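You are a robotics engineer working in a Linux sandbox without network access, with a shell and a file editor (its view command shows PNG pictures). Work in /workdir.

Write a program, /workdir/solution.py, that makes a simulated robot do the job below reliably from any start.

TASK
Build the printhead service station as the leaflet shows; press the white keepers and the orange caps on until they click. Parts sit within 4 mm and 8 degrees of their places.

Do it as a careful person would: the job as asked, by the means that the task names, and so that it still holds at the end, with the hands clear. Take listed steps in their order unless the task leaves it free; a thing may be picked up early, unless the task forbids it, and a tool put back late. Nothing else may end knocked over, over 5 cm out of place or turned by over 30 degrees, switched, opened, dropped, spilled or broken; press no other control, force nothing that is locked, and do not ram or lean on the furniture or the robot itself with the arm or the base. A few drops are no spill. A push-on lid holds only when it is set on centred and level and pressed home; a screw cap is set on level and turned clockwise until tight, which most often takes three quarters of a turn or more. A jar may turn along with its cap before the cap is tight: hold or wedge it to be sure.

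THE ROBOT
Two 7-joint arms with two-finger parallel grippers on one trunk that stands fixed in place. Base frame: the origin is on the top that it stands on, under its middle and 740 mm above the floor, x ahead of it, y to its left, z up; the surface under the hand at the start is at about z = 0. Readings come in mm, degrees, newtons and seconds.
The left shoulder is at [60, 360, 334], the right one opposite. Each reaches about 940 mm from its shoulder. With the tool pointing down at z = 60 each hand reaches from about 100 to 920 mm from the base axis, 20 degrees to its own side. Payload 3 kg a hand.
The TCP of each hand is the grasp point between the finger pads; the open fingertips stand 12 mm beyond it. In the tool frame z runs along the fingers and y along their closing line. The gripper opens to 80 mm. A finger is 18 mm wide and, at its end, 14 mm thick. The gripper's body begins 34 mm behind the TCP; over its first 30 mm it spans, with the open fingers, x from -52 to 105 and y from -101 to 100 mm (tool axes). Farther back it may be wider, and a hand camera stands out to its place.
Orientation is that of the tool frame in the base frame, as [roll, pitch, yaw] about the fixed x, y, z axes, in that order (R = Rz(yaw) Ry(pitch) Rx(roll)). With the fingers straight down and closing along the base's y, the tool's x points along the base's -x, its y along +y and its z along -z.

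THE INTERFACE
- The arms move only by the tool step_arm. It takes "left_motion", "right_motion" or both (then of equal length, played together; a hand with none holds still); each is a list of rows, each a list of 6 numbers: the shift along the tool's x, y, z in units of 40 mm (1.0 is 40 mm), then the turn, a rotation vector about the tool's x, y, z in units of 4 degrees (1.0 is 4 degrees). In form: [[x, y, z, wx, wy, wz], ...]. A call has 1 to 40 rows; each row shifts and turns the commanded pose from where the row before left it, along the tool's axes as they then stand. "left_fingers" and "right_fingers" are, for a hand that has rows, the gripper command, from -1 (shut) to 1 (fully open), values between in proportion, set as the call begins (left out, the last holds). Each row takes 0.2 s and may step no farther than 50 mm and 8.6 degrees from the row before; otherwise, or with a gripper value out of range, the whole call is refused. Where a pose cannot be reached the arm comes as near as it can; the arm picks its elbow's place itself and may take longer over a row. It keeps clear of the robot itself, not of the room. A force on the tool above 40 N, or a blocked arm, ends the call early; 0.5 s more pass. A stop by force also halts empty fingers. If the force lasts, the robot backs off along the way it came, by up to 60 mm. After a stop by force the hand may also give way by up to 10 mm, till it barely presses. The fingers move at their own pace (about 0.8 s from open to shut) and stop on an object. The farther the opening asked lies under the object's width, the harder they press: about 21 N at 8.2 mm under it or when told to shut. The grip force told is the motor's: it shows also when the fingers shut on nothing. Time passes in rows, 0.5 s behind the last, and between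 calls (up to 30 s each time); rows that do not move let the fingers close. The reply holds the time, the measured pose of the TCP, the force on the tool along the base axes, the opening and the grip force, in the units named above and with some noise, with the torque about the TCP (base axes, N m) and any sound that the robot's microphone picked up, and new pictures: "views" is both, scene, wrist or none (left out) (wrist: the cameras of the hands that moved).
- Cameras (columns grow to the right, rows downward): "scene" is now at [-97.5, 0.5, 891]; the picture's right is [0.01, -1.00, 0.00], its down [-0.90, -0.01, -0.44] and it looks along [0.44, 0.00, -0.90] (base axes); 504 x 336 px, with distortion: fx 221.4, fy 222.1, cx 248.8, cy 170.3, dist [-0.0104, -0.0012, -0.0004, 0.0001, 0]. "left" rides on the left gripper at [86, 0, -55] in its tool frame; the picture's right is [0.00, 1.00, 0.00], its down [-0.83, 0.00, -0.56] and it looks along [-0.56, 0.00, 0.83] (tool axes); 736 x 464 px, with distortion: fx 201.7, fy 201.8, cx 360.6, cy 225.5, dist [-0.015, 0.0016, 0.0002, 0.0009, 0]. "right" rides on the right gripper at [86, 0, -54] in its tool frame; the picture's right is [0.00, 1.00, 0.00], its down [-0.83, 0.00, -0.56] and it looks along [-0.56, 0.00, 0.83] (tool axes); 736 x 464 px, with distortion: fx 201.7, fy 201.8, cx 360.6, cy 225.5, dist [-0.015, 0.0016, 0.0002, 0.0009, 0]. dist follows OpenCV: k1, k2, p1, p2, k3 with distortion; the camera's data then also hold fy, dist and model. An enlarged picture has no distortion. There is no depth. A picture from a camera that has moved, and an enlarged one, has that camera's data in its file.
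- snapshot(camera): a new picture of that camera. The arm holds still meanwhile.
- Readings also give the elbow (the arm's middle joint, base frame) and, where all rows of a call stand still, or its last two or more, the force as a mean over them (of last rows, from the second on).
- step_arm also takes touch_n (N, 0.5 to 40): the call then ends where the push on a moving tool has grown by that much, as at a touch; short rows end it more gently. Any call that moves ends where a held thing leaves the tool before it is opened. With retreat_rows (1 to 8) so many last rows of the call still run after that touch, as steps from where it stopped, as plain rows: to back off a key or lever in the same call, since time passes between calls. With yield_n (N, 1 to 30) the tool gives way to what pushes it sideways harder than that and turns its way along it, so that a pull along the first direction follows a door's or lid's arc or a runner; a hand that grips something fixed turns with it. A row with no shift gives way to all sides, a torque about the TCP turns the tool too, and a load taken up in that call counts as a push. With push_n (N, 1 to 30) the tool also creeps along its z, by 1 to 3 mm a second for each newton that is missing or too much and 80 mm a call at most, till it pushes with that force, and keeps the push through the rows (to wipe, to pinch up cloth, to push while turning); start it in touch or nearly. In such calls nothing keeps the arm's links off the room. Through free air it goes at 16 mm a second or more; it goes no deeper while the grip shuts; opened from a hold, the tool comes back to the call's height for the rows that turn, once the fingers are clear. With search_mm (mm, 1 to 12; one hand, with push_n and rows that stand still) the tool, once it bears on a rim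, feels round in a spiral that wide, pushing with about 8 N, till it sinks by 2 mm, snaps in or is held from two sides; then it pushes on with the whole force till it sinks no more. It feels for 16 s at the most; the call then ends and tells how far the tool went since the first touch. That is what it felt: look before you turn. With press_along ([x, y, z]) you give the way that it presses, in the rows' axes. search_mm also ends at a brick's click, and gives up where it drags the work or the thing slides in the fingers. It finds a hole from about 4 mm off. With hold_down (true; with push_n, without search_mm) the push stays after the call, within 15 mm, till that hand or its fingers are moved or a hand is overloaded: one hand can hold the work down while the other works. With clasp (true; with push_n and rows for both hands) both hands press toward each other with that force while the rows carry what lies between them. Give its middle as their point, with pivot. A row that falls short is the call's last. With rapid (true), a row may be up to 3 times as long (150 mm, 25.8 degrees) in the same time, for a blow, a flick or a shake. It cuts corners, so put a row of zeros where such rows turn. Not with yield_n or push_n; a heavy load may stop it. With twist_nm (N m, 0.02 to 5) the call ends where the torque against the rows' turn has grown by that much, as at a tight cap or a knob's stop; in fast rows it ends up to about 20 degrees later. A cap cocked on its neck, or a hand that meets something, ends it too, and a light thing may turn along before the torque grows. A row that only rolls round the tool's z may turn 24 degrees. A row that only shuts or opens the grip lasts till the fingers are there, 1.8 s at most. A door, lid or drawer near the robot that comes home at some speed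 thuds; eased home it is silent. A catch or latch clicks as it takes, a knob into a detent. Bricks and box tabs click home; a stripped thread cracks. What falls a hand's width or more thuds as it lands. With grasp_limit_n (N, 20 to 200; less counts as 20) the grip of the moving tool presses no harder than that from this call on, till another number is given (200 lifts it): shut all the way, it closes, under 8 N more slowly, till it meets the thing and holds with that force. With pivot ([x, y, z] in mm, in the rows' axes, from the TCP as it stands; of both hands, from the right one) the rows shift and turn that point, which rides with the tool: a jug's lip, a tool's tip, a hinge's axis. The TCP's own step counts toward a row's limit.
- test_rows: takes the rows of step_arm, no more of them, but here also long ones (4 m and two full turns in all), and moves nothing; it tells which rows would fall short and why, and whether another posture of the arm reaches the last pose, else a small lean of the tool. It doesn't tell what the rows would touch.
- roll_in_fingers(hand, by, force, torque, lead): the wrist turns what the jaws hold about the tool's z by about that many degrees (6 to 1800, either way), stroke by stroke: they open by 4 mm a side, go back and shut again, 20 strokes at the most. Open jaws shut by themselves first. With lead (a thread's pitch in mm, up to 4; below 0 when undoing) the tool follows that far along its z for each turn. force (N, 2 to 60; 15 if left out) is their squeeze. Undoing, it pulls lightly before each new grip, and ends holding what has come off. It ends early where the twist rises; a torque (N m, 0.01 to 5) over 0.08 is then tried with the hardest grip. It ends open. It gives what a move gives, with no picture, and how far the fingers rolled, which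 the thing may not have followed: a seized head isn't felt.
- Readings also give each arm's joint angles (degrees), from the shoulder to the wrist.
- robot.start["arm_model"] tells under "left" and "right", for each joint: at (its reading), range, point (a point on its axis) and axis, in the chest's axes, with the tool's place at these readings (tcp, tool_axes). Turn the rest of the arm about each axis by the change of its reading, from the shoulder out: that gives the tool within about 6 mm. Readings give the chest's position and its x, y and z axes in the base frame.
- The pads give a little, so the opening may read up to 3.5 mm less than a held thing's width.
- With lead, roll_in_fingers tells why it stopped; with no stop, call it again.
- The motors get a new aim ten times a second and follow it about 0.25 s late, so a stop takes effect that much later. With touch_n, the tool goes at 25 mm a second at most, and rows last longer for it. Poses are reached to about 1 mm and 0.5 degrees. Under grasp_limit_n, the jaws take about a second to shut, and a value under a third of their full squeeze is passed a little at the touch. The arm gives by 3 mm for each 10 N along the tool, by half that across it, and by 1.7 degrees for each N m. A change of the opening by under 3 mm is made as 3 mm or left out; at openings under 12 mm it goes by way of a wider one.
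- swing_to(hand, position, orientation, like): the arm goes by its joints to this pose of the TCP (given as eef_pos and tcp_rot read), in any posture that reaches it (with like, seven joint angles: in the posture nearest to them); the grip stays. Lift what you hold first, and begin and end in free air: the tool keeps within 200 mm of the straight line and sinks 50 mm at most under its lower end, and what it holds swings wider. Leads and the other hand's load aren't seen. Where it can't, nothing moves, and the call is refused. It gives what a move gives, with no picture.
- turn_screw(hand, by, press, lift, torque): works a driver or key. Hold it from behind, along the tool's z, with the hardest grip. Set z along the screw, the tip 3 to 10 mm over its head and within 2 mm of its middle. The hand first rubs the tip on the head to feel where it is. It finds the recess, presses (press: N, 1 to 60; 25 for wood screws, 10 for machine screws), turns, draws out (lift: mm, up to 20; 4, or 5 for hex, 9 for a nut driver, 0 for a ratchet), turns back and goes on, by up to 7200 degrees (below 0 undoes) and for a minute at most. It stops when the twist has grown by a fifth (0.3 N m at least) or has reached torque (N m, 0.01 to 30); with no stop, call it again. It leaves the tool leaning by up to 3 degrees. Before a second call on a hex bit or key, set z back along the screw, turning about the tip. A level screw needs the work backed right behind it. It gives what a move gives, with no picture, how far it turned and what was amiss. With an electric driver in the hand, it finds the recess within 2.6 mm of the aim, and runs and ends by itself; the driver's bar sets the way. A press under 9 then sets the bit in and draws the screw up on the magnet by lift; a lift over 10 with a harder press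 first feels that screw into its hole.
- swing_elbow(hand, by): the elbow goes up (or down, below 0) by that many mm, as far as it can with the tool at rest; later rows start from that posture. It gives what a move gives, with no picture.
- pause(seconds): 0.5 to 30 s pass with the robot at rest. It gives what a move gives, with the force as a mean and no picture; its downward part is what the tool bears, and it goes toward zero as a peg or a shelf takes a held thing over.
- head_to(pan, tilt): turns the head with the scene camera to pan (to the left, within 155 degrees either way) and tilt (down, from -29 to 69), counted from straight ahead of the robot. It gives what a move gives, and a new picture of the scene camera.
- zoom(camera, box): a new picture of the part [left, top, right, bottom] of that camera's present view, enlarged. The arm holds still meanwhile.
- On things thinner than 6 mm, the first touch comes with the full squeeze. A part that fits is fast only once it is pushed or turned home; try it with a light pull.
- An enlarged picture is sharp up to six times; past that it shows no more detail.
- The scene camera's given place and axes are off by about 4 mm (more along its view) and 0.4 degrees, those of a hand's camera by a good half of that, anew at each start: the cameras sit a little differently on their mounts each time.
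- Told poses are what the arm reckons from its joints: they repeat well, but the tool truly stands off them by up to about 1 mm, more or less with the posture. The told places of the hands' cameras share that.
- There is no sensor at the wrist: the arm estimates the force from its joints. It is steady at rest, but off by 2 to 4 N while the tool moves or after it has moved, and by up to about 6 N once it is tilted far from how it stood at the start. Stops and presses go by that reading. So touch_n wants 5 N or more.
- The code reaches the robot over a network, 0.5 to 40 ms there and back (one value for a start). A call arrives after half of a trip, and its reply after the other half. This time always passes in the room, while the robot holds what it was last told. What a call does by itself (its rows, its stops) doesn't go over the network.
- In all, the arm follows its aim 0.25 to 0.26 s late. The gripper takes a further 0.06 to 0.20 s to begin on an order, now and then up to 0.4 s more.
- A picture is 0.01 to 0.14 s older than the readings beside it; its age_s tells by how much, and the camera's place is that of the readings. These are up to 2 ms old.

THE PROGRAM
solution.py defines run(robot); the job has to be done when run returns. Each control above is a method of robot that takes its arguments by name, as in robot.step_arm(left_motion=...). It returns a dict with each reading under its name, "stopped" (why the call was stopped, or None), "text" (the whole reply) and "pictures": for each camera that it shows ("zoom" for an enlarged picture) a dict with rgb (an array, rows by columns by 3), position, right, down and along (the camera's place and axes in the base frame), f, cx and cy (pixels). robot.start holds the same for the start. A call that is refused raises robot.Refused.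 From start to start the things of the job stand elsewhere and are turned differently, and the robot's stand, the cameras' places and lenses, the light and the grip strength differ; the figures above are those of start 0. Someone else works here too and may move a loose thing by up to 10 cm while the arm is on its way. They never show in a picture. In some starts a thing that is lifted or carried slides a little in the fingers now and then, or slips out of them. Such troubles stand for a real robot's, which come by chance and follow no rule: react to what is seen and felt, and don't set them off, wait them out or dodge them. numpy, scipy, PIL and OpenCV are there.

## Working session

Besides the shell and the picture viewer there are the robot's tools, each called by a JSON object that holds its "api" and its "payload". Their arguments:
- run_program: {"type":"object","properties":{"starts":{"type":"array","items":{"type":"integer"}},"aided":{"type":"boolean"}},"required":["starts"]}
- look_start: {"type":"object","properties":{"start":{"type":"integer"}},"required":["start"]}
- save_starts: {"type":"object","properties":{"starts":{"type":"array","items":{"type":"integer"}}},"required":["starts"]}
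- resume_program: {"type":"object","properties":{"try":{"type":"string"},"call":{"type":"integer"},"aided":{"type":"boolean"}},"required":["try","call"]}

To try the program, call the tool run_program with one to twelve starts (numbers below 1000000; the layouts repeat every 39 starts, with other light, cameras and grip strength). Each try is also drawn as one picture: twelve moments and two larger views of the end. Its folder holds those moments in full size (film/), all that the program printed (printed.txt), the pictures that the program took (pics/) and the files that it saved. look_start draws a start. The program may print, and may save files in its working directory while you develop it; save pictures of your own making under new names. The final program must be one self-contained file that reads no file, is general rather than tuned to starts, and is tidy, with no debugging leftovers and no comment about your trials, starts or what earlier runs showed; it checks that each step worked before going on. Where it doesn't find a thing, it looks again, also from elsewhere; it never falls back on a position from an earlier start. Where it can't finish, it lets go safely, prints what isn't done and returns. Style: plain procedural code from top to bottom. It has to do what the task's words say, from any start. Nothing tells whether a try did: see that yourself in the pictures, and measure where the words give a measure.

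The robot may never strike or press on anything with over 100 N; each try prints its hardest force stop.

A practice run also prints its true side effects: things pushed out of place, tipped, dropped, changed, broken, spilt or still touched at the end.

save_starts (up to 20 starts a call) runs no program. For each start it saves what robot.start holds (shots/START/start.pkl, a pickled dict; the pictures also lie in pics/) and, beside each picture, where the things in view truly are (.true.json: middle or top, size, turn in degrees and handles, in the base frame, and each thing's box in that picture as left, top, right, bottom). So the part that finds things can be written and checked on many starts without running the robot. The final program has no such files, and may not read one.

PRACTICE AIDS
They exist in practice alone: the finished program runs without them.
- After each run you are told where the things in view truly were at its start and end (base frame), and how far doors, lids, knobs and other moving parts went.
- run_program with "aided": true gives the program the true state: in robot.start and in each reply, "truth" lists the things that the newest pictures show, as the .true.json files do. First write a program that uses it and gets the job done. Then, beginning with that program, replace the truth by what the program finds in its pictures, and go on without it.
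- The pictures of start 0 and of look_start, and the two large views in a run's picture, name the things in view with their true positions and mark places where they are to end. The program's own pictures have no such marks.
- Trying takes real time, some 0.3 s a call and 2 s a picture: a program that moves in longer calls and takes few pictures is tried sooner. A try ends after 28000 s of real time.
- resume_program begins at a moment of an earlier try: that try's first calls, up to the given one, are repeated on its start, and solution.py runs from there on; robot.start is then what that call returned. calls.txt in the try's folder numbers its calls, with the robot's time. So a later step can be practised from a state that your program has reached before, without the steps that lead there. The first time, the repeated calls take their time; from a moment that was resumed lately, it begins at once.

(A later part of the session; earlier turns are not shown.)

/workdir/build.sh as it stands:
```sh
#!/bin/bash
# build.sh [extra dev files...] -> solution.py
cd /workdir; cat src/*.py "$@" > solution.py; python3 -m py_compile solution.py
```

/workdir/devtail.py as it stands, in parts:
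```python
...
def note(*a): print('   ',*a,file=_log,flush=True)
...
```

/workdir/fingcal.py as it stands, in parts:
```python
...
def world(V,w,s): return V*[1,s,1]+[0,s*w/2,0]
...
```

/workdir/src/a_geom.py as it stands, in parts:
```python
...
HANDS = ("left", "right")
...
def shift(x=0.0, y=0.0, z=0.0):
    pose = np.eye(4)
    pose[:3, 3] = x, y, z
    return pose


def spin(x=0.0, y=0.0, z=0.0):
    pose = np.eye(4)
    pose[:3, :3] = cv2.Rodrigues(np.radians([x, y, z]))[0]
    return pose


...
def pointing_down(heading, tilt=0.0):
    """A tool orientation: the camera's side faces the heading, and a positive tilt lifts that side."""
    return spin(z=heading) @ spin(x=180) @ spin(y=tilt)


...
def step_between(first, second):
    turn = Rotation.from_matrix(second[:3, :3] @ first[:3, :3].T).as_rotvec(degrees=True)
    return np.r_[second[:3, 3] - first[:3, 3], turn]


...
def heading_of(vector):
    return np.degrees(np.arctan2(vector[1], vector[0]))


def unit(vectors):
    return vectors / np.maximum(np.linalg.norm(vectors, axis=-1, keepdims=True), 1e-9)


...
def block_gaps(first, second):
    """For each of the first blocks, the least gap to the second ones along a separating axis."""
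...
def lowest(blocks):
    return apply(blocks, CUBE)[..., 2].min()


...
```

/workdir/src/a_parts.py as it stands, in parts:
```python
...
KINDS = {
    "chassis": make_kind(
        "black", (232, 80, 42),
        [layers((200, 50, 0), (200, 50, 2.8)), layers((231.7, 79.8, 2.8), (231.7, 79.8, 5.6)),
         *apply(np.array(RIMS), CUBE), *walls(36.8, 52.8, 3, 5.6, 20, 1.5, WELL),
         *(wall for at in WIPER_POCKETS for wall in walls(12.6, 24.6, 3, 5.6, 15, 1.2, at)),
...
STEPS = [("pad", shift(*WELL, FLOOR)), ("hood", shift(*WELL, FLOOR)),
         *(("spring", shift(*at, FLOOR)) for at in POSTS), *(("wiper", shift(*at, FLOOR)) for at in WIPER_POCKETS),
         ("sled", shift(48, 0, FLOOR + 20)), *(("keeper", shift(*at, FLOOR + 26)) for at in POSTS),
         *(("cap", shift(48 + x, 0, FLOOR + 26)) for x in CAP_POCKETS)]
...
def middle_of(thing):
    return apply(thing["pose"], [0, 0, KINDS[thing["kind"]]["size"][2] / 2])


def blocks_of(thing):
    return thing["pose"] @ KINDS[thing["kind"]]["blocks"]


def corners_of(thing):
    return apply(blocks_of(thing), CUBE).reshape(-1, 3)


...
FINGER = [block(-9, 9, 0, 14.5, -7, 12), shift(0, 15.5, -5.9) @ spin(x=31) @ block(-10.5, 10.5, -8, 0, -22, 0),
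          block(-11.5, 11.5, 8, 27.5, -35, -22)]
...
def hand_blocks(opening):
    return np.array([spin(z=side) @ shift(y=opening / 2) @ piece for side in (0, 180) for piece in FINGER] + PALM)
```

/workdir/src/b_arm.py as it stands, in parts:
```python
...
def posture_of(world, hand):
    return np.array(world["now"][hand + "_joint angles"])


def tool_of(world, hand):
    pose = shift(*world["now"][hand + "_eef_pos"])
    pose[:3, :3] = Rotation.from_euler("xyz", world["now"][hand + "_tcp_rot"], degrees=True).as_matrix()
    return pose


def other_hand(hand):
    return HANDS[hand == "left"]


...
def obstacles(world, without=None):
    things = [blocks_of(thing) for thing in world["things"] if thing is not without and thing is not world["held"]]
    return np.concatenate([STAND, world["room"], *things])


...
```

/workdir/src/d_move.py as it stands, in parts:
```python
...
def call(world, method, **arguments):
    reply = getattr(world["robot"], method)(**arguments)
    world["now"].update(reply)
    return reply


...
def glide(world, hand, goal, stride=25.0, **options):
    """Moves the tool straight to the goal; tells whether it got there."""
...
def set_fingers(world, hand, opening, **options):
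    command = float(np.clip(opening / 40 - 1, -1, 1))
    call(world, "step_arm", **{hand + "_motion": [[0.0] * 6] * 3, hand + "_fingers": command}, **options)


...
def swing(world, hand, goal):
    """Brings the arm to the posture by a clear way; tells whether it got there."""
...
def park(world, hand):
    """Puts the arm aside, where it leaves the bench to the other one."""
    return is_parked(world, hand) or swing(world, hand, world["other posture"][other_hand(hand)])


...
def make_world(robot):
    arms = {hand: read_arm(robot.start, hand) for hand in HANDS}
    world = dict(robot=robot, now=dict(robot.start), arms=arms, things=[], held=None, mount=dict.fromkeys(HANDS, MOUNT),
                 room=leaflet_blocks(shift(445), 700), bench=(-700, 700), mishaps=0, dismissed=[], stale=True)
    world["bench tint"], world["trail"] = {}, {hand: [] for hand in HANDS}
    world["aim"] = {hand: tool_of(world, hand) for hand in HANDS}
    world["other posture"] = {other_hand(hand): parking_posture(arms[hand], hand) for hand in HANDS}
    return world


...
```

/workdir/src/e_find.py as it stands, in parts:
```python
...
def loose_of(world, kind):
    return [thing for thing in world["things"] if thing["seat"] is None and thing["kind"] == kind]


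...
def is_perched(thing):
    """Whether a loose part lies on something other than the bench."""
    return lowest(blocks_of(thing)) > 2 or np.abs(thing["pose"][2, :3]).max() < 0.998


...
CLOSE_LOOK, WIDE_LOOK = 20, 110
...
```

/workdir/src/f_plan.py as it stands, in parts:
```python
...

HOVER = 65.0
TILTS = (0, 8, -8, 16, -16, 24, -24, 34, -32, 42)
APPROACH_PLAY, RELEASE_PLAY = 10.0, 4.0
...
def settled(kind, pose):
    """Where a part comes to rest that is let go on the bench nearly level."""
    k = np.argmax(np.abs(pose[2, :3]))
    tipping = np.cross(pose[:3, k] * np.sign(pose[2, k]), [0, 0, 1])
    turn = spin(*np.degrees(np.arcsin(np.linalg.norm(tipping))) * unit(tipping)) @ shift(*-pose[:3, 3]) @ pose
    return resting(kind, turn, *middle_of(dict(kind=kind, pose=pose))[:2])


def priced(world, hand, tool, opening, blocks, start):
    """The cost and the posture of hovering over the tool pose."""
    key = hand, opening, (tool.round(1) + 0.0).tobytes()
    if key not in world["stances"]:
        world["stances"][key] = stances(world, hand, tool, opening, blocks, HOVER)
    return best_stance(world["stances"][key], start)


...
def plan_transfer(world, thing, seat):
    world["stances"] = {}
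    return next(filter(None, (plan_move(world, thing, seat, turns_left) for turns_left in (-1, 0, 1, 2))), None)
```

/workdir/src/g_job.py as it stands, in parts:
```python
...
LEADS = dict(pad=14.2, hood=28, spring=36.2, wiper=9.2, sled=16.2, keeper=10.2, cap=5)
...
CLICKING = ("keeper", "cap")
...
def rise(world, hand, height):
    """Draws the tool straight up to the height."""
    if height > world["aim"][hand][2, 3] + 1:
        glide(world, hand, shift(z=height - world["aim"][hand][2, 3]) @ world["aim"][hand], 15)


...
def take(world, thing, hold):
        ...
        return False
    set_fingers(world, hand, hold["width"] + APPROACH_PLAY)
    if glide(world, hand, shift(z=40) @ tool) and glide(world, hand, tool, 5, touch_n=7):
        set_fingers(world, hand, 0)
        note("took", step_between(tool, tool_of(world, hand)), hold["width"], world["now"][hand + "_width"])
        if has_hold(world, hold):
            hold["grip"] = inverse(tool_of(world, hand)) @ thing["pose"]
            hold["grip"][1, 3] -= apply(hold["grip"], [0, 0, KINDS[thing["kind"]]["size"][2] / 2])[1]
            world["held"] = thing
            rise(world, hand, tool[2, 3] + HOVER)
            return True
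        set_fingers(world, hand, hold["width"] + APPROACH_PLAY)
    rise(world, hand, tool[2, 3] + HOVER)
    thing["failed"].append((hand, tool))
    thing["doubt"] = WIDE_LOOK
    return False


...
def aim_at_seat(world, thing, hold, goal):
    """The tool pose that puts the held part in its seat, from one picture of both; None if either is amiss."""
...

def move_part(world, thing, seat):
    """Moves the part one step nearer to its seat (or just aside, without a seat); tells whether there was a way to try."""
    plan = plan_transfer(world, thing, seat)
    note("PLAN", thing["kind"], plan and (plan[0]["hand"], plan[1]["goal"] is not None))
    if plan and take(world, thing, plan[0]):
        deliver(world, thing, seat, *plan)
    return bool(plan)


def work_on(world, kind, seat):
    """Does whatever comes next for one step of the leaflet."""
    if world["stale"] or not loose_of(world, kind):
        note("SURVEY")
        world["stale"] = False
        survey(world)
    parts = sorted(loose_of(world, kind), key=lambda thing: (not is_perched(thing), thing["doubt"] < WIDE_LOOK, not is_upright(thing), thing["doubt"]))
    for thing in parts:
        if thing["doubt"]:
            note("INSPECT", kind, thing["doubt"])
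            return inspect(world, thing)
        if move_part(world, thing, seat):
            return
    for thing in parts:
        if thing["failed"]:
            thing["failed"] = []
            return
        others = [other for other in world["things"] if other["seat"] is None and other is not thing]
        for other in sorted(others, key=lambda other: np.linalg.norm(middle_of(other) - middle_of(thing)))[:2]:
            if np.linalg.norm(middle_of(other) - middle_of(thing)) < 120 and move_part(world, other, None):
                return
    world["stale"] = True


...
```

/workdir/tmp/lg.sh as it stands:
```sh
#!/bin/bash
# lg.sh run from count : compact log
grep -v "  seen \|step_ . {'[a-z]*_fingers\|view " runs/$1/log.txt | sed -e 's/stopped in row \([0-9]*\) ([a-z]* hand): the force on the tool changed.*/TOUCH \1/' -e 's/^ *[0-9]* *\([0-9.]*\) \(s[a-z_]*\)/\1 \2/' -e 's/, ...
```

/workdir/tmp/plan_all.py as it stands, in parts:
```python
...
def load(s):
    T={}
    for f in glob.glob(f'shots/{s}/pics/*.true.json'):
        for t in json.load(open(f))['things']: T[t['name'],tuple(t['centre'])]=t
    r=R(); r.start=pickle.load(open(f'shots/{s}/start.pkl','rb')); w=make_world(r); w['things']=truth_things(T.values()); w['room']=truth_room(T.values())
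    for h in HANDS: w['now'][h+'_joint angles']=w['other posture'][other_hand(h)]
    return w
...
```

```bash
cd /workdir; python3 - <<'E'
p='src/f_plan.py'; s=open(p).read()
s+='''

def plan_push(world, thing, seat):
    """A way to slide a part with the fingers' side, from where it cannot be taken to where it can."""
    blocks, middle, options = obstacles(world, thing), middle_of(thing), []
    corners, room = corners_of(thing) - middle, min(block_gaps(blocks_of(thing), blocks).min(), 8) - 1
    first = heading_of(thing["pose"][:, np.argmin(np.abs(thing["pose"][2, :3]))])
    for heading in first + np.arange(0, 360, 45 if KINDS[thing["kind"]]["round"] else 90):
        way, aside = spin(z=heading)[:3, :2].T
        if any(block_gaps(shift(*far * way) @ blocks_of(thing), blocks).min() < room for far in range(10, PUSH + 20, 10)):
            continue
        opening = np.clip(np.ptp(corners @ aside) - 40, 0, 30)
        for hand, side, tilt in itertools.product(HANDS, (0, 180), (0, 16, -16)):
            tool = shift(*middle + ((corners @ way).min() - 14) * way) @ pointing_down(heading + side, tilt)
            tool[2, 3] += 1.5 - lowest(tool @ FINGER[0])
            end = shift(*(PUSH + 5) * way) @ tool
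            cost, posture = priced(world, hand, tool, opening, blocks, posture_of(world, hand))
            if posture is not None:
                cost += abs(tilt) + priced(world, hand, end, opening, blocks, posture)[0]
                options.append(dict(cost=cost, hand=hand, posture=posture, opening=opening, tool=tool, end=end, way=way))
    for option in sorted(options, key=lambda option: option["cost"])[:6]:
        later = dict(thing, pose=shift(*PUSH * option["way"]) @ thing["pose"], failed=[])
        future = dict(world, things=[later if other is thing else other for other in world["things"]])
        if np.isfinite(option["cost"]) and plan_transfer(future, later, seat):
            return option
    return None
'''
s=s.replace('''HOVER = 65.0
''','''HOVER, PUSH = 65, 45
''')
open(p,'w').write(s)

p='src/d_move.py'; s=open(p).read()
s=s.replace('''    world["now"].update(reply)
''','''    world["now"].update(reply)
    world["clicks"] += "snap" in reply["text"]
''').replace("mishaps=0,","mishaps=0, clicks=0,")
open(p,'w').write(s)

p='src/g_job.py'; s=open(p).read()
s=s.replace('''def move_part(world, thing, seat):''','''def push_part(world, thing, seat):
    """Slides the part to where it can be taken; tells whether there was a way to try."""
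    plan = None if is_perched(thing) else plan_push(world, thing, seat)
    note("PUSH", thing["kind"], plan and plan["hand"])
    if plan and park(world, other_hand(plan["hand"])) and swing(world, plan["hand"], plan["posture"]):
        hand = plan["hand"]
        set_fingers(world, hand, plan["opening"])
        if glide(world, hand, shift(z=40) @ plan["tool"]) and glide(world, hand, plan["tool"], 5, touch_n=7):
            glide(world, hand, plan["end"], 5, touch_n=12)
            glide(world, hand, shift(*-4 * plan["way"]) @ world["aim"][hand])
            thing["pose"] = shift(*PUSH * plan["way"]) @ thing["pose"]
        rise(world, hand, plan["tool"][2, 3] + HOVER)
        thing["doubt"] = WIDE_LOOK
    return bool(plan)


def move_part(world, thing, seat):''')
s=s.replace('''            thing["failed"] = []
            return
''','''            thing["failed"] = []
            return
        if push_part(world, thing, seat):
            return
''')
s=s.replace('''            world["held"] = thing
''','''            world["held"], thing["grip"] = thing, hold["grip"]
''')
open(p,'w').write(s)
E
cat > tmp/t5.py <<'E'
__name__='x'; exec(open('/workdir/tmp/plan_all.py').read())
for s in (6,24):
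    w=load(s); ch=w['things'][0]; w['stances']={}
    for kind,seat in STEPS[:6]:
        c=[t for t in w['things'] if t['kind']==kind and t['seat'] is None]
        if c: c[0].update(seat=seat,pose=ch['pose']@seat)
    th=[t for t in w['things'] if t['kind']=='sled'][0]; t0=time.time()
    p=plan_push(w,th,STEPS[6][1]); print(time.time()-t0,p and (p['hand'],p['cost'],p['way'],tilt(p['tool']),p['tool'][:3,3],p['posture']))
E
python3 tmp/t5.py
cat > tmp/exp2.py <<'E'

_insert=insert
def insert(world, thing, hold, goal):
    hand, lead = hold["hand"], LEADS[thing["kind"]]
    if thing['kind'] in _W.setdefault('done',[]) and thing['kind']!='cap': return _insert(world,thing,hold,goal)
    _W['done'].append(thing['kind'])
    offs=[(0.9,0),(0,-1.4),(-1.6,1.4)]
    if thing['kind'] in CLICKING: offs=[offs[_W['done'].count(thing['kind'])%3]]
    for x,y in offs:
        for _ in range(2):
            tool = aim_at_seat(world, thing, hold, goal)
            if tool is None or not glide(world, hand, shift(z=lead + 7) @ tool, 15): return False, False
        aim=shift(*world["things"][0]["pose"][:3, :2] @ [x, y]) @ tool
        glide(world,hand,shift(z=lead+7)@aim)
        glide(world, hand, shift(z=-5) @ aim, 2.5, touch_n=7)
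        note('EXP',thing['kind'],x,y,'first',step_between(tool, tool_of(world, hand)))
        if tool_of(world,hand)[2,3]-tool[2,3]>3:
            r=call(world,'step_arm',**{hand+'_motion':[[0.0]*6]},push_n=10,search_mm=2.5,press_along=(-tool[2,:3]).tolist())
            world['aim'][hand]=tool_of(world,hand)
            note('EXP searched',step_between(tool, tool_of(world, hand)),[l for l in r['text'].split('\n') if not l.startswith(('left_','right_','chest','head ','time_s'))])
        if thing['kind'] in CLICKING and tool_of(world,hand)[2,3]-tool[2,3]<3: return True, 'snap' in world['now']['text']
        rise(world,hand,tool[2,3]+lead+7)
    return _insert(world,thing,hold,goal)
E
./build.sh devtail.py tmp/exp2.py
```

```text
0.11586475372314453 None
0.2659792900085449 None
```

```bash
cd /workdir; cat >> tmp/t5.py <<'E'
    blocks=obstacles(w,th); m=middle_of(th); c=corners_of(th)-m
    for heading in heading_of(th['pose'][:,0])+np.arange(0,360,90):
        way=spin(z=heading)[:3,0]
        print(way,[round(block_gaps(shift(*far*way)@blocks_of(th),blocks).min()) for far in range(10,65,10)])
        for side in (0,180):
          for tl in (0,16,-16):
            tool=shift(*m+((c@way).min()-14)*way)@pointing_down(heading+side,tl); tool[2,3]+=1.5-lowest(tool@FINGER[0])
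            if way[0]<-0.9: print('   ',side,tl,block_gaps(tool@hand_blocks(30),blocks).round(),block_gaps(shift(*50*way)@tool@hand_blocks(30),blocks).min())
E
python3 tmp/t5.py
```

```text
0.10159564018249512 None
[-0.03 -1.   -0.  ] [44, 48, 48, 48, 48, 49]
[ 1.   -0.03  0.  ] [38, 28, 18, 8, -2, -10]
[0.03 1.   0.  ] [41, 41, 41, 41, 41, 41]
[-1.    0.03  0.  ] [31, 22, 13, 4, 0, 0]
    0 0 [25. 30. 38. 26. 31. 39. 34. 32. 14. 46. 50. 59.] 29.669506410274202
    0 16 [28. 29. 33. 28. 29. 34. 24. 19. -0. 74. 78. 87.] 33.42478620789558
    0 -16 [22. 35. 46. 22. 35. 47. 47. 48. 33. 22. 24. 31.] 25.370264271171905
    180 0 [ 26.  31.  39.  25.  30.  38.  34.  32.  39. -10. -16. -17.] 23.855663482661907
    180 16 [22. 35. 47. 22. 35. 46. 47. 48. 36. 18. 14. 16.] 23.710678496784976
    180 -16 [ 28.  29.  34.  28.  29.  33.  24.  19.  65. -31. -40. -39.] -3.261875435912824
0.26581501960754395 None
[-0.03 -1.   -0.  ] [32, 37, 38, 34, 34, 34]
[ 1.   -0.03  0.  ] [27, 17, 7, -3, -11, -19]
[0.03 1.   0.  ] [32, 32, 32, 32, 32, 32]
[-1.    0.03  0.  ] [22, 12, 4, 0, 0, 0]
    0 0 [14. 21. 29. 16. 23. 31. 24. 22.  6. 46. 50. 59.] 21.499999999999993
    0 16 [17. 20. 24. 19. 21. 26. 14.  9. -9. 71. 75. 86.] 21.809922031754812
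    0 -16 [13. 26. 37. 14. 27. 39. 37. 38. 24. 22. 26. 29.] 19.63896084130501
    180 0 [ 16.  23.  31.  14.  21.  29.  24.  22.  38. -19. -25. -26.] 14.988335327908022
    180 16 [14. 27. 39. 13. 26. 37. 37. 38. 27.  9.  6.  8.] 19.638960841304957
    180 -16 [ 19.  21.  26.  17.  20.  24.  14.   9.  62. -40. -41. -31.] -12.124550990498928
```

```bash
cd /workdir; python3 - <<'E'
p='src/f_plan.py'; s=open(p).read()
s=s.replace('''for turns_left in (-1, 0, 1, 2))), None)''','''for turns_left in range(-(seat is not None), 3))), None)''')
s=s.replace('''    for heading in first + np.arange(0, 360, 45 if KINDS[thing["kind"]]["round"] else 90):
        way, aside = spin(z=heading)[:3, :2].T
        if any(block_gaps(shift(*far * way) @ blocks_of(thing), blocks).min() < room for far in range(10, PUSH + 20, 10)):
            continue
''','''    for heading, far in itertools.product(first + np.arange(0, 360, 45 if KINDS[thing["kind"]]["round"] else 90), (25, 50)):
        way, aside = spin(z=heading)[:3, :2].T
        if any(block_gaps(shift(*part * way) @ blocks_of(thing), blocks).min() < room for part in range(5, far + 10, 10)):
            continue
''')
s=s.replace('''            end = shift(*(PUSH + 5) * way) @ tool
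''','''            end = shift(*(far + 5) * way) @ tool
''')
s=s.replace('''tool=tool, end=end, way=way))
    for option in sorted(options, key=lambda option: option["cost"])[:6]:
        later = dict(thing, pose=shift(*PUSH * option["way"]) @ thing["pose"], failed=[])
        future = dict(world, things=[later if other is thing else other for other in world["things"]])
        if np.isfinite(option["cost"]) and plan_transfer(future, later, seat):
            return option
    return None
''','''tool=tool, end=end, way=far * way))
    tried = []
    for option in sorted(options, key=lambda option: option["cost"]):
        later = dict(thing, pose=shift(*option["way"]) @ thing["pose"], failed=[])
        future = dict(world, things=[later if other is thing else other for other in world["things"]])
        if np.isfinite(option["cost"]) and list(option["way"]) not in tried and plan_transfer(future, later, seat):
            return option
        tried.append(list(option["way"]))
    return None
''')
s=s.replace("HOVER, PUSH = 65, 45","HOVER = 65")
open(p,'w').write(s)
p='src/g_job.py'; s=open(p).read()
s=s.replace('shift(*-4 * plan["way"])','shift(*-4 * unit(plan["way"]))').replace('shift(*PUSH * plan["way"])','shift(*plan["way"])')
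open(p,'w').write(s)
E
cat > tmp/t5.py <<'E'
__name__='x'; exec(open('/workdir/tmp/plan_all.py').read())
for s in (6,24):
    w=load(s); ch=w['things'][0]; w['stances']={}
    for kind,seat in STEPS[:6]:
        c=[t for t in w['things'] if t['kind']==kind and t['seat'] is None]
        if c: c[0].update(seat=seat,pose=ch['pose']@seat)
    th=[t for t in w['things'] if t['kind']=='sled'][0]; t0=time.time()
    for _ in range(2):
        p=plan_push(w,th,STEPS[6][1]); print(time.time()-t0,p and (p['hand'],p['cost'],p['way'],tilt(p['tool']),p['tool'][:3,3],p['posture']))
        k=min(loose_of(w,'keeper'),key=lambda o:np.linalg.norm(middle_of(o)-middle_of(th))); q=plan_transfer(w,k,None); k['pose']=settled('keeper',q[1]['tool']@q[0]['grip']); print(k['pose'][:3,3])
E
python3 tmp/t5.py; ./build.sh devtail.py tmp/exp2.py
```

```text
2.4579315185546875 ('right', np.float64(29.56206594240973), array([-24.98,   0.87,   0.  ]), 0, array([480.98, 113.88,  13.5 ]), array([ 45.89,  35.41,   2.59, 107.9 ,  -2.51,  36.75,  52.  ]))
[420. -80.   0.]
7.854502439498901 ('right', np.float64(28.901501566364125), array([-49.97,   1.74,   0.  ]), 0, array([480.98, 113.88,  13.5 ]), array([ 45.89,  35.41,   2.59, 107.9 ,  -2.51,  36.75,  52.  ]))
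[480. 420.   0.]
1.2533791065216064 None
[400.  80.   0.]
5.687954664230347 ('left', np.float64(40.002584529408125), array([-49.97,   1.74,   0.  ]), 0, array([ 489.98, -289.12,   13.5 ]), array([55.68, 62.03,  1.33, 58.46, -1.37, 59.53, 55.  ]))
[440. 180.   0.]
```

{"api": "run_program", "payload": {"starts": [6,24], "aided": true}}

```text
start 6: the program ran to its end; ended at 935 s after 633 calls; force stops 0; side effects: none; picture: runs/018_start6/film.png
truly, at the start (base frame, mm): station chassis middle [238.0, 165.0, 21.0], turned -75.0 degrees; waste ink pad middle [279.0, 402.0, 14.0], turned -2.0 degrees; spittoon hood middle [391.0, 338.0, 17.0], turned 28.0 degrees; nozzle wiper middle [419.0, 262.0, 16.0], turned -86.0 degrees; nozzle wiper middle [328.0, 551.0, 16.0], turned 22.0 degrees; sled spring middle [241.0, 329.0, 10.0], turned -51.0 degrees; sled spring middle [262.0, 576.0, 10.0], turned -96.0 degrees; cap sled middle [449.0, 115.0, 6.0], turned -92.0 degrees; post keeper middle [329.0, -149.0, 7.0], turned -144.0 degrees; post keeper middle [382.0, 160.0, 7.0], turned 152.0 degrees; nozzle cap middle [288.0, -157.0, 7.0], turned -79.0 degrees; nozzle cap middle [131.0, -59.0, 7.0], turned 166.0 degrees; nozzle cap middle [186.0, -93.0, 7.0], turned 66.0 degrees; nozzle cap middle [342.0, -4.0, 7.0], turned 129.0 degrees; leaflet middle [611.0, 99.0, 133.0], turned -91.0 degrees; pack of surface wipes middle [601.0, 595.0, 27.0], turned -83.0 degrees
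truly, at the end (base frame, mm): station chassis middle [226.0, 162.0, 21.0], turned -74.0 degrees; waste ink pad middle [204.0, 245.0, 20.0], turned -74.0 degrees; spittoon hood middle [204.0, 246.0, 23.0], turned 106.0 degrees; nozzle wiper middle [201.0, 193.0, 22.0], turned -74.0 degrees; nozzle wiper middle [232.0, 202.0, 22.0], turned -75.0 degrees; sled spring middle [227.0, 163.0, 16.0], turned -77.0 degrees; sled spring middle [253.0, 71.0, 16.0], turned 148.0 degrees; cap sled middle [239.0, 116.0, 32.0], turned -74.0 degrees; post keeper middle [226.0, 162.0, 39.0], turned -61.0 degrees; post keeper middle [252.0, 70.0, 39.0], turned -170.0 degrees; nozzle cap middle [231.0, 143.0, 41.0], turned -74.0 degrees; nozzle cap middle [247.0, 89.0, 41.0], turned 106.0 degrees; nozzle cap middle [237.0, 125.0, 41.0], turned 106.0 degrees; nozzle cap middle [242.0, 107.0, 41.0], turned 106.0 degrees; pack of surface wipes middle [601.0, 595.0, 27.0], turned -83.0 degrees; sticky notes middle [601.0, -665.0, 5.0], turned -102.0 degrees

start 24: the program ran to its end; ended at 762 s after 555 calls; force stops 0; side effects: none; picture: runs/018_start24/film.png
truly, at the start (base frame, mm): station chassis middle [316.0, -125.0, 21.0], turned -90.0 degrees; waste ink pad middle [331.0, 67.0, 14.0], turned 123.0 degrees; spittoon hood middle [412.0, 31.0, 17.0], turned -16.0 degrees; nozzle wiper middle [65.0, 124.0, 16.0], turned 85.0 degrees; sled spring middle [236.0, -129.0, 10.0], turned 126.0 degrees; sled spring middle [151.0, -157.0, 10.0], turned 66.0 degrees; cap sled middle [458.0, -288.0, 6.0], turned -92.0 degrees; post keeper middle [238.0, -291.0, 7.0], turned -127.0 degrees; post keeper middle [400.0, -241.0, 7.0], turned 30.0 degrees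; nozzle cap middle [326.0, -271.0, 7.0], turned -111.0 degrees; nozzle cap middle [302.0, -364.0, 7.0], turned -74.0 degrees; nozzle cap middle [183.0, -98.0, 7.0], turned 105.0 degrees; nozzle cap middle [386.0, -382.0, 7.0], turned 133.0 degrees; leaflet middle [610.0, -125.0, 133.0], turned -90.0 degrees; pack of surface wipes middle [601.0, 295.0, 27.0], turned -83.0 degrees
truly, at the end (base frame, mm): station chassis middle [312.0, -124.0, 21.0], turned -90.0 degrees; waste ink pad middle [312.0, -38.0, 20.0], turned 90.0 degrees; spittoon hood middle [312.0, -37.0, 23.0], turned -90.0 degrees; nozzle wiper middle [328.0, -88.0, 22.0], turned 90.0 degrees; nozzle wiper middle [296.0, -87.0, 22.0], turned 90.0 degrees; cap sled middle [312.0, -171.0, 32.0], turned -90.0 degrees; post keeper middle [312.0, -220.0, 39.0], turned -105.0 degrees; post keeper middle [312.0, -124.0, 39.0], turned 30.0 degrees; nozzle cap middle [311.0, -143.0, 41.0], turned -90.0 degrees; nozzle cap middle [311.0, -162.0, 41.0], turned 91.0 degrees; nozzle cap middle [312.0, -200.0, 41.0], turned -89.0 degrees; nozzle cap middle [312.0, -181.0, 41.0], turned 90.0 degrees; mug middle [601.0, 685.0, 48.0], turned -125.0 degrees; pack of surface wipes middle [601.0, 295.0, 27.0], turned -83.0 degrees
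```

```bash
cd /workdir; for s in 6 24; do grep "EXP\|PUSH\|FELL\|PUT\|REFUSED\|SURVEY\|down" runs/018_start$s/log.txt | sed -e 's/  */ /g' -e "s/hardest press[^']*'//" | cut -c1-260; echo; done
```

```text
 SURVEY
 EXP pad 0.9 0 first [ 1.08 -0.37 0.63 -0.03 0.32 -0. ]
 EXP pad 0 -1.4 first [-1.86 -0.6 12.32 -0.14 -0.05 -0.25]
 EXP searched [-2.26 -1.5 0.52 -0.21 -0.17 -0.25] ["right joints allow a turn about the tool's z of: [20.0, -90.0]", 'the right tool went since the first touch: [-0.6, -0.8, -11.5]', 'stopped in row 1 (right hand): it sank and bears again, or is held from two 
 EXP pad -1.6 1.4 first [ 1.38 1.99 13.99 0.35 -0.15 0.09]
 EXP searched [ 1.48 0.29 0.69 0.04 -0.14 -0.41] ["right joints allow a turn about the tool's z of: [20.0, -90.0]", 'the right tool went since the first touch: [0.0, -1.8, -13.1]', 'stopped in row 1 (right hand): it sank and bears again, or is held from two si
 down [ 0.26 0.45 12.3 -0.29 0.23 -0.15]
 down [ 0.26 -1.05 0.6 0.01 -0.1 0.25]
 EXP hood 0.9 0 first [ 0.37 -0.51 0.28 0.17 -0.08 -0.14]
 EXP hood 0 -1.4 first [-2.02 -0.38 0.09 -0.02 -0.16 0.2 ]
 EXP hood -1.6 1.4 first [ 1.34 1.33 13.51 -0.04 0.28 -0.26]
 EXP searched [ 0.74 0.63 0.21 -0.14 0.25 -0.26] ["right joints allow a turn about the tool's z of: [110.0, 0.0]", 'the right tool went since the first touch: [-0.6, -0.7, -13.2]', 'stopped in row 1 (right hand): it sank and bears again, or is held from two si
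 down [-0.65 0.33 0.03 -0.04 -0.17 -0.14]
REFUSED swing_to it found no way there; nothing moved
REFUSED swing_to it found no way there; nothing moved
REFUSED swing_to it found no way there; nothing moved
REFUSED swing_to it found no way there; nothing moved
REFUSED swing_to it found no way there; nothing moved
 EXP spring 0.9 0 first [ 0.32 -1. 1.3 -0.06 0.27 0.01]
 EXP spring 0 -1.4 first [-1.01 -1.46 2.92 0.05 -0.3 -0.11]
 EXP spring -1.6 1.4 first [ 0.06 2.55 37.68 0.06 0.11 0. ]
 EXP searched [ 2.96 -0.35 27.08 0.52 -0.07 0.02] ["right joints allow a turn about the tool's z of: [180.0, -210.0]", 'the right tool went since the first touch: [3.0, -3.7, -9.9]', 'stopped in row 1 (right hand): it sank and bears again, or is held from two 
 down [ 0.14 0.65 26.61 -0.37 -0.21 -0.05]
 down [ 0.14 -0.95 26.11 0.19 0.37 -0.07]
 down [ 0.34 0.35 26.41 0.24 -0.13 -0.05]
 down [ 0.04 0.35 26.51 0.14 -0.16 -0.05]
 down [-0.66 0.05 26.41 -0.27 -0.18 -0.05]
 down [ 1.14 -1.15 26.61 -0.32 0.32 0.43]
 down [-0.86 0.85 26.51 0.14 -0.16 -0.05]
 down [-0.66 -1.25 26.21 0.14 -0.16 -0.15]
 down [ 0.44 1.75 26.01 0.19 0.37 -0.07]
 PUT BACK
 down [ 1.01 0.13 0.27 -0.13 0.18 0.02]
 down [ 0.25 0.04 -0.92 -0.18 -0.27 -0.02]
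 EXP wiper 0.9 0 first [ 0.4 -0.5 0.11 0.1 0.07 -0. ]
 EXP wiper 0 -1.4 first [-0.56 -0.42 7.3 -0.22 0.03 -0.09]
 EXP searched [-7.36 -0.42 -0.2 -0.29 -0.1 0.91] ["right joints allow a turn about the tool's z of: [180.0, -210.0]", 'the right tool went since the first touch: [-6.2, -0.6, -0.3]']
 PUT BACK
 down [-0.15 0.23 0.31 0.18 0.08 -0.11]
 down [-0.4 0.24 0.16 -0.1 -0.04 -0.22]
 PUSH sled right
 EXP sled 0.9 0 first [ 0.55 -0.2 0.41 -0.09 -0.08 -0.06]
 EXP sled 0 -1.4 first [-1.71 -0.44 0.64 -0.03 -0.07 -0.18]
 EXP sled -1.6 1.4 first [ 0.89 1.64 15.69 -0.17 -0.12 0.29]
 EXP searched [ 0.69 -0.76 -0.01 1.15 0.68 -0. ] ["right joints allow a turn about the tool's z of: [200.0, -210.0]", 'the right tool went since the first touch: [-0.1, -2.4, -15.2]', 'stopped in row 1 (right hand): it sank and bears again, or is held from two
 down [-0.03 0.16 0.47 -0.23 0.24 0.06]
 EXP keeper 0 -1.4 first [-0.78 -0.01 8.95 0.01 -0.2 0.25]
 EXP searched [-4.48 -0.11 0.65 0.1 -0.18 0.25] ["right joints allow a turn about the tool's z of: [170.0, -210.0]", 'the right tool went since the first touch: [-3.6, 0.5, -1.3]', 'heard: snap', 'stopped in row 1 (right hand): it sank and bears again, or is h
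 down [ 0.31 -0.36 2.03 0.1 0.06 0.15]
 EXP cap 0 -1.4 first [-0.99 -0.14 0.83 0.08 -0.23 0.1 ]
REFUSED swing_to it found no way there; nothing moved
REFUSED swing_to it found no way there; nothing moved
REFUSED swing_to it found no way there; nothing moved
REFUSED swing_to it found no way there; nothing moved
REFUSED swing_to it found no way there; nothing moved
 EXP cap -1.6 1.4 first [ 1.53 2.26 3.46 0.26 -0.22 0.05]
 EXP searched [ 0.73 1.26 -0.44 0.22 0.29 0.64] ["right joints allow a turn about the tool's z of: [190.0, -210.0]", 'the right tool went since the first touch: [-0.7, -1.0, -3.5]', 'heard: snap', 'stopped in row 1 (right hand): it sank and bears again, or is 
 EXP cap 0.9 0 first [ 0.26 0.08 0.6 -0.05 0.01 0.21]
 EXP cap 0 -1.4 first [-0.6 -0.2 0.17 0.24 0.12 0.05]

 SURVEY
 EXP pad 0.9 0 first [ 0.25 -0.62 13.05 -0.17 0.11 -0.15]
 EXP searched [-0.25 0.08 0.75 0.03 0.11 -0.45] ["left joints allow a turn about the tool's z of: [220.0, -200.0]", 'the left tool went since the first touch: [-0.5, 0.8, -12.3]', 'stopped in row 1 (left hand): it sank and bears again, or is held from two side
 EXP pad 0 -1.4 first [-1.29 -0.09 0.68 -0.03 0.07 -0.06]
 EXP pad -1.6 1.4 first [ 1.1 1.73 0.37 0.1 0.12 -0.05]
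 down [ 0.38 0.07 0.8 -0.15 -0.17 -0.04]
 EXP hood 0.9 0 first [ 0.19 -0.58 0.54 -0.05 -0.08 0.02]
 EXP hood 0 -1.4 first [-1.35 -0.92 14.62 -0.03 -0.1 -0.01]
 EXP searched [-1.25 -0.42 0.12 -0.03 -0.1 0.69] ["left joints allow a turn about the tool's z of: [130.0, -280.0]", 'the left tool went since the first touch: [0.3, 0.7, -13.8]', 'stopped in row 1 (left hand): it sank and bears again, or is held from two side
 EXP hood -1.6 1.4 first [ 2.16 1.53 0.46 -0.02 -0.22 -0.1 ]
 down [-0.92 0.03 0.44 -0.03 -0.11 0.16]
 EXP spring 0.9 0 first [-0.64 -1.19 -1.3 0.05 -0.21 0.14]
 EXP spring 0 -1.4 first [-0.75 -0.27 -1.92 0.1 0.18 0.14]
 EXP spring -1.6 1.4 first [ 1.45 1.52 33.7 -0.37 -0.14 -0.36]
 EXP searched [ 0.05 1.62 -2.7 -0.37 -0.14 -0.26] ["left joints allow a turn about the tool's z of: [130.0, -270.0]", 'the left tool went since the first touch: [-1.5, 0.3, -36.0]', 'stopped in row 1 (left hand): it sank and bears again, or is held from two si
 down [ 0.68 -0.58 33.04 0.05 0.07 -0.15]
 down [-1.02 -0.78 32.14 0.05 0.07 -0.15]
 down [ 0.58 1.22 32.94 0.05 0.07 0.35]
 down [ 0.68 -0.08 32.74 -0.35 -0.24 -0.15]
 down [-0.72 -0.28 32.14 0.05 0.07 -0.15]
 down [ 1.58 -0.78 32.94 0.05 0.07 -0.15]
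 down [-1.42 0.72 -2.96 0.05 0.07 0.35]
 down [-0.15 -0.59 -0.56 0.22 -0.06 -0.12]
 EXP wiper 0.9 0 first [-0.23 -0.4 8.34 0.03 -0.06 0.05]
 EXP searched [ 1.17 -0.4 0.84 -0.17 0.03 -0.05] ["right joints allow a turn about the tool's z of: [280.0, -40.0]", 'the right tool went since the first touch: [1.1, -0.3, -7.3]', 'stopped in row 1 (right hand): it sank and bears again, or is held from two si
 EXP wiper 0 -1.4 first [-1.02 0.1 8.86 -0.11 0.15 -0.06]
 EXP searched [-0.82 0. 0.66 0.09 0.05 -0.06] ["right joints allow a turn about the tool's z of: [280.0, -40.0]", 'the right tool went since the first touch: [-0.6, -0.2, -7.3]', 'stopped in row 1 (right hand): it sank and bears again, or is held from two side
 EXP wiper -1.6 1.4 first [ 1.35 1.47 8.37 0.06 0.08 -0.26]
 EXP searched [ 0.45 0.27 0.67 0.36 0.09 -0.26] ["right joints allow a turn about the tool's z of: [280.0, -40.0]", 'the right tool went since the first touch: [-0.7, -1.3, -7.6]', 'stopped in row 1 (right hand): it sank and bears again, or is held from two si
 down [ 0.53 0.66 7.71 -0.14 0.07 -0.21]
 down [-0.27 -0.44 8.61 -0.14 0.07 0.29]
 down [ 0.13 0.36 0.71 0.17 -0.32 -0.21]
 down [ 0.19 0.31 0.58 -0.19 -0.11 0.08]
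 PUSH sled left
 EXP sled 0.9 0 first [ 0.2 -0.61 14.22 0.02 -0.04 -0.23]
 EXP searched [-0.1 0.59 0.22 0.12 0.06 -0.03] ["left joints allow a turn about the tool's z of: [220.0, -170.0]", 'the left tool went since the first touch: [-0.4, 1.2, -13.7]', 'stopped in row 1 (left hand): it sank and bears again, or is held from two sides
 EXP sled 0 -1.4 first [-1.15 -0.46 0.38 0.22 0. 0.09]
 EXP sled -1.6 1.4 first [ 1.22 1.64 0.88 -0.46 0.09 -0.07]
 down [ 0.25 -0.15 0.52 0.2 0.06 -0.03]
 EXP keeper 0 -1.4 first [-0.52 -0.07 1.56 0.08 0.04 -0.08]
REFUSED swing_to it found no way there; nothing moved
 down [-0.13 -0.48 0.55 -0.17 -0.04 -0.18]
REFUSED swing_to it found no way there; nothing moved
 EXP cap 0 -1.4 first [-1.05 -0.15 3.07 -0.22 0.08 0.05]
 EXP searched [-0.35 -0.15 -0.13 -0.52 -0.02 0.15] ["left joints allow a turn about the tool's z of: [220.0, -180.0]", 'the left tool went since the first touch: [0.3, 0.1, -0.6]', 'heard: snap', 'stopped in row 1 (left hand): it sank and bears again, or is he
 EXP cap -1.6 1.4 first [ 1.11 0.97 1.54 -0.25 0.01 0.16]
 EXP cap 0.9 0 first [-0.16 -0.48 2.26 0.31 -0.1 -0.12]
 EXP cap 0 -1.4 first [-0.52 -0.15 -0.21 -0.06 -0.09 -0.19]
```

```bash
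cd /workdir; ls; cat build.sh; wc -l src/*
```

```text
__pycache__
ba.py
ba2.py
build.sh
dev_shapes.py
devaid.py
devcollect.py
devlib.py
devtail.py
devtruth.py
fingcal.py
mont.py
ortho.py
pics
runs
shots
solution.py
src
start0
tmp
xl.py
#!/bin/bash
# build.sh [extra dev files...] -> solution.py
cd /workdir; cat src/*.py "$@" > solution.py; python3 -m py_compile solution.py
  169 src/a_geom.py
   96 src/a_parts.py
  209 src/b_arm.py
  134 src/c_edges.py
  145 src/d_move.py
  339 src/e_find.py
  164 src/f_plan.py
  332 src/g_job.py
 1588 total
```

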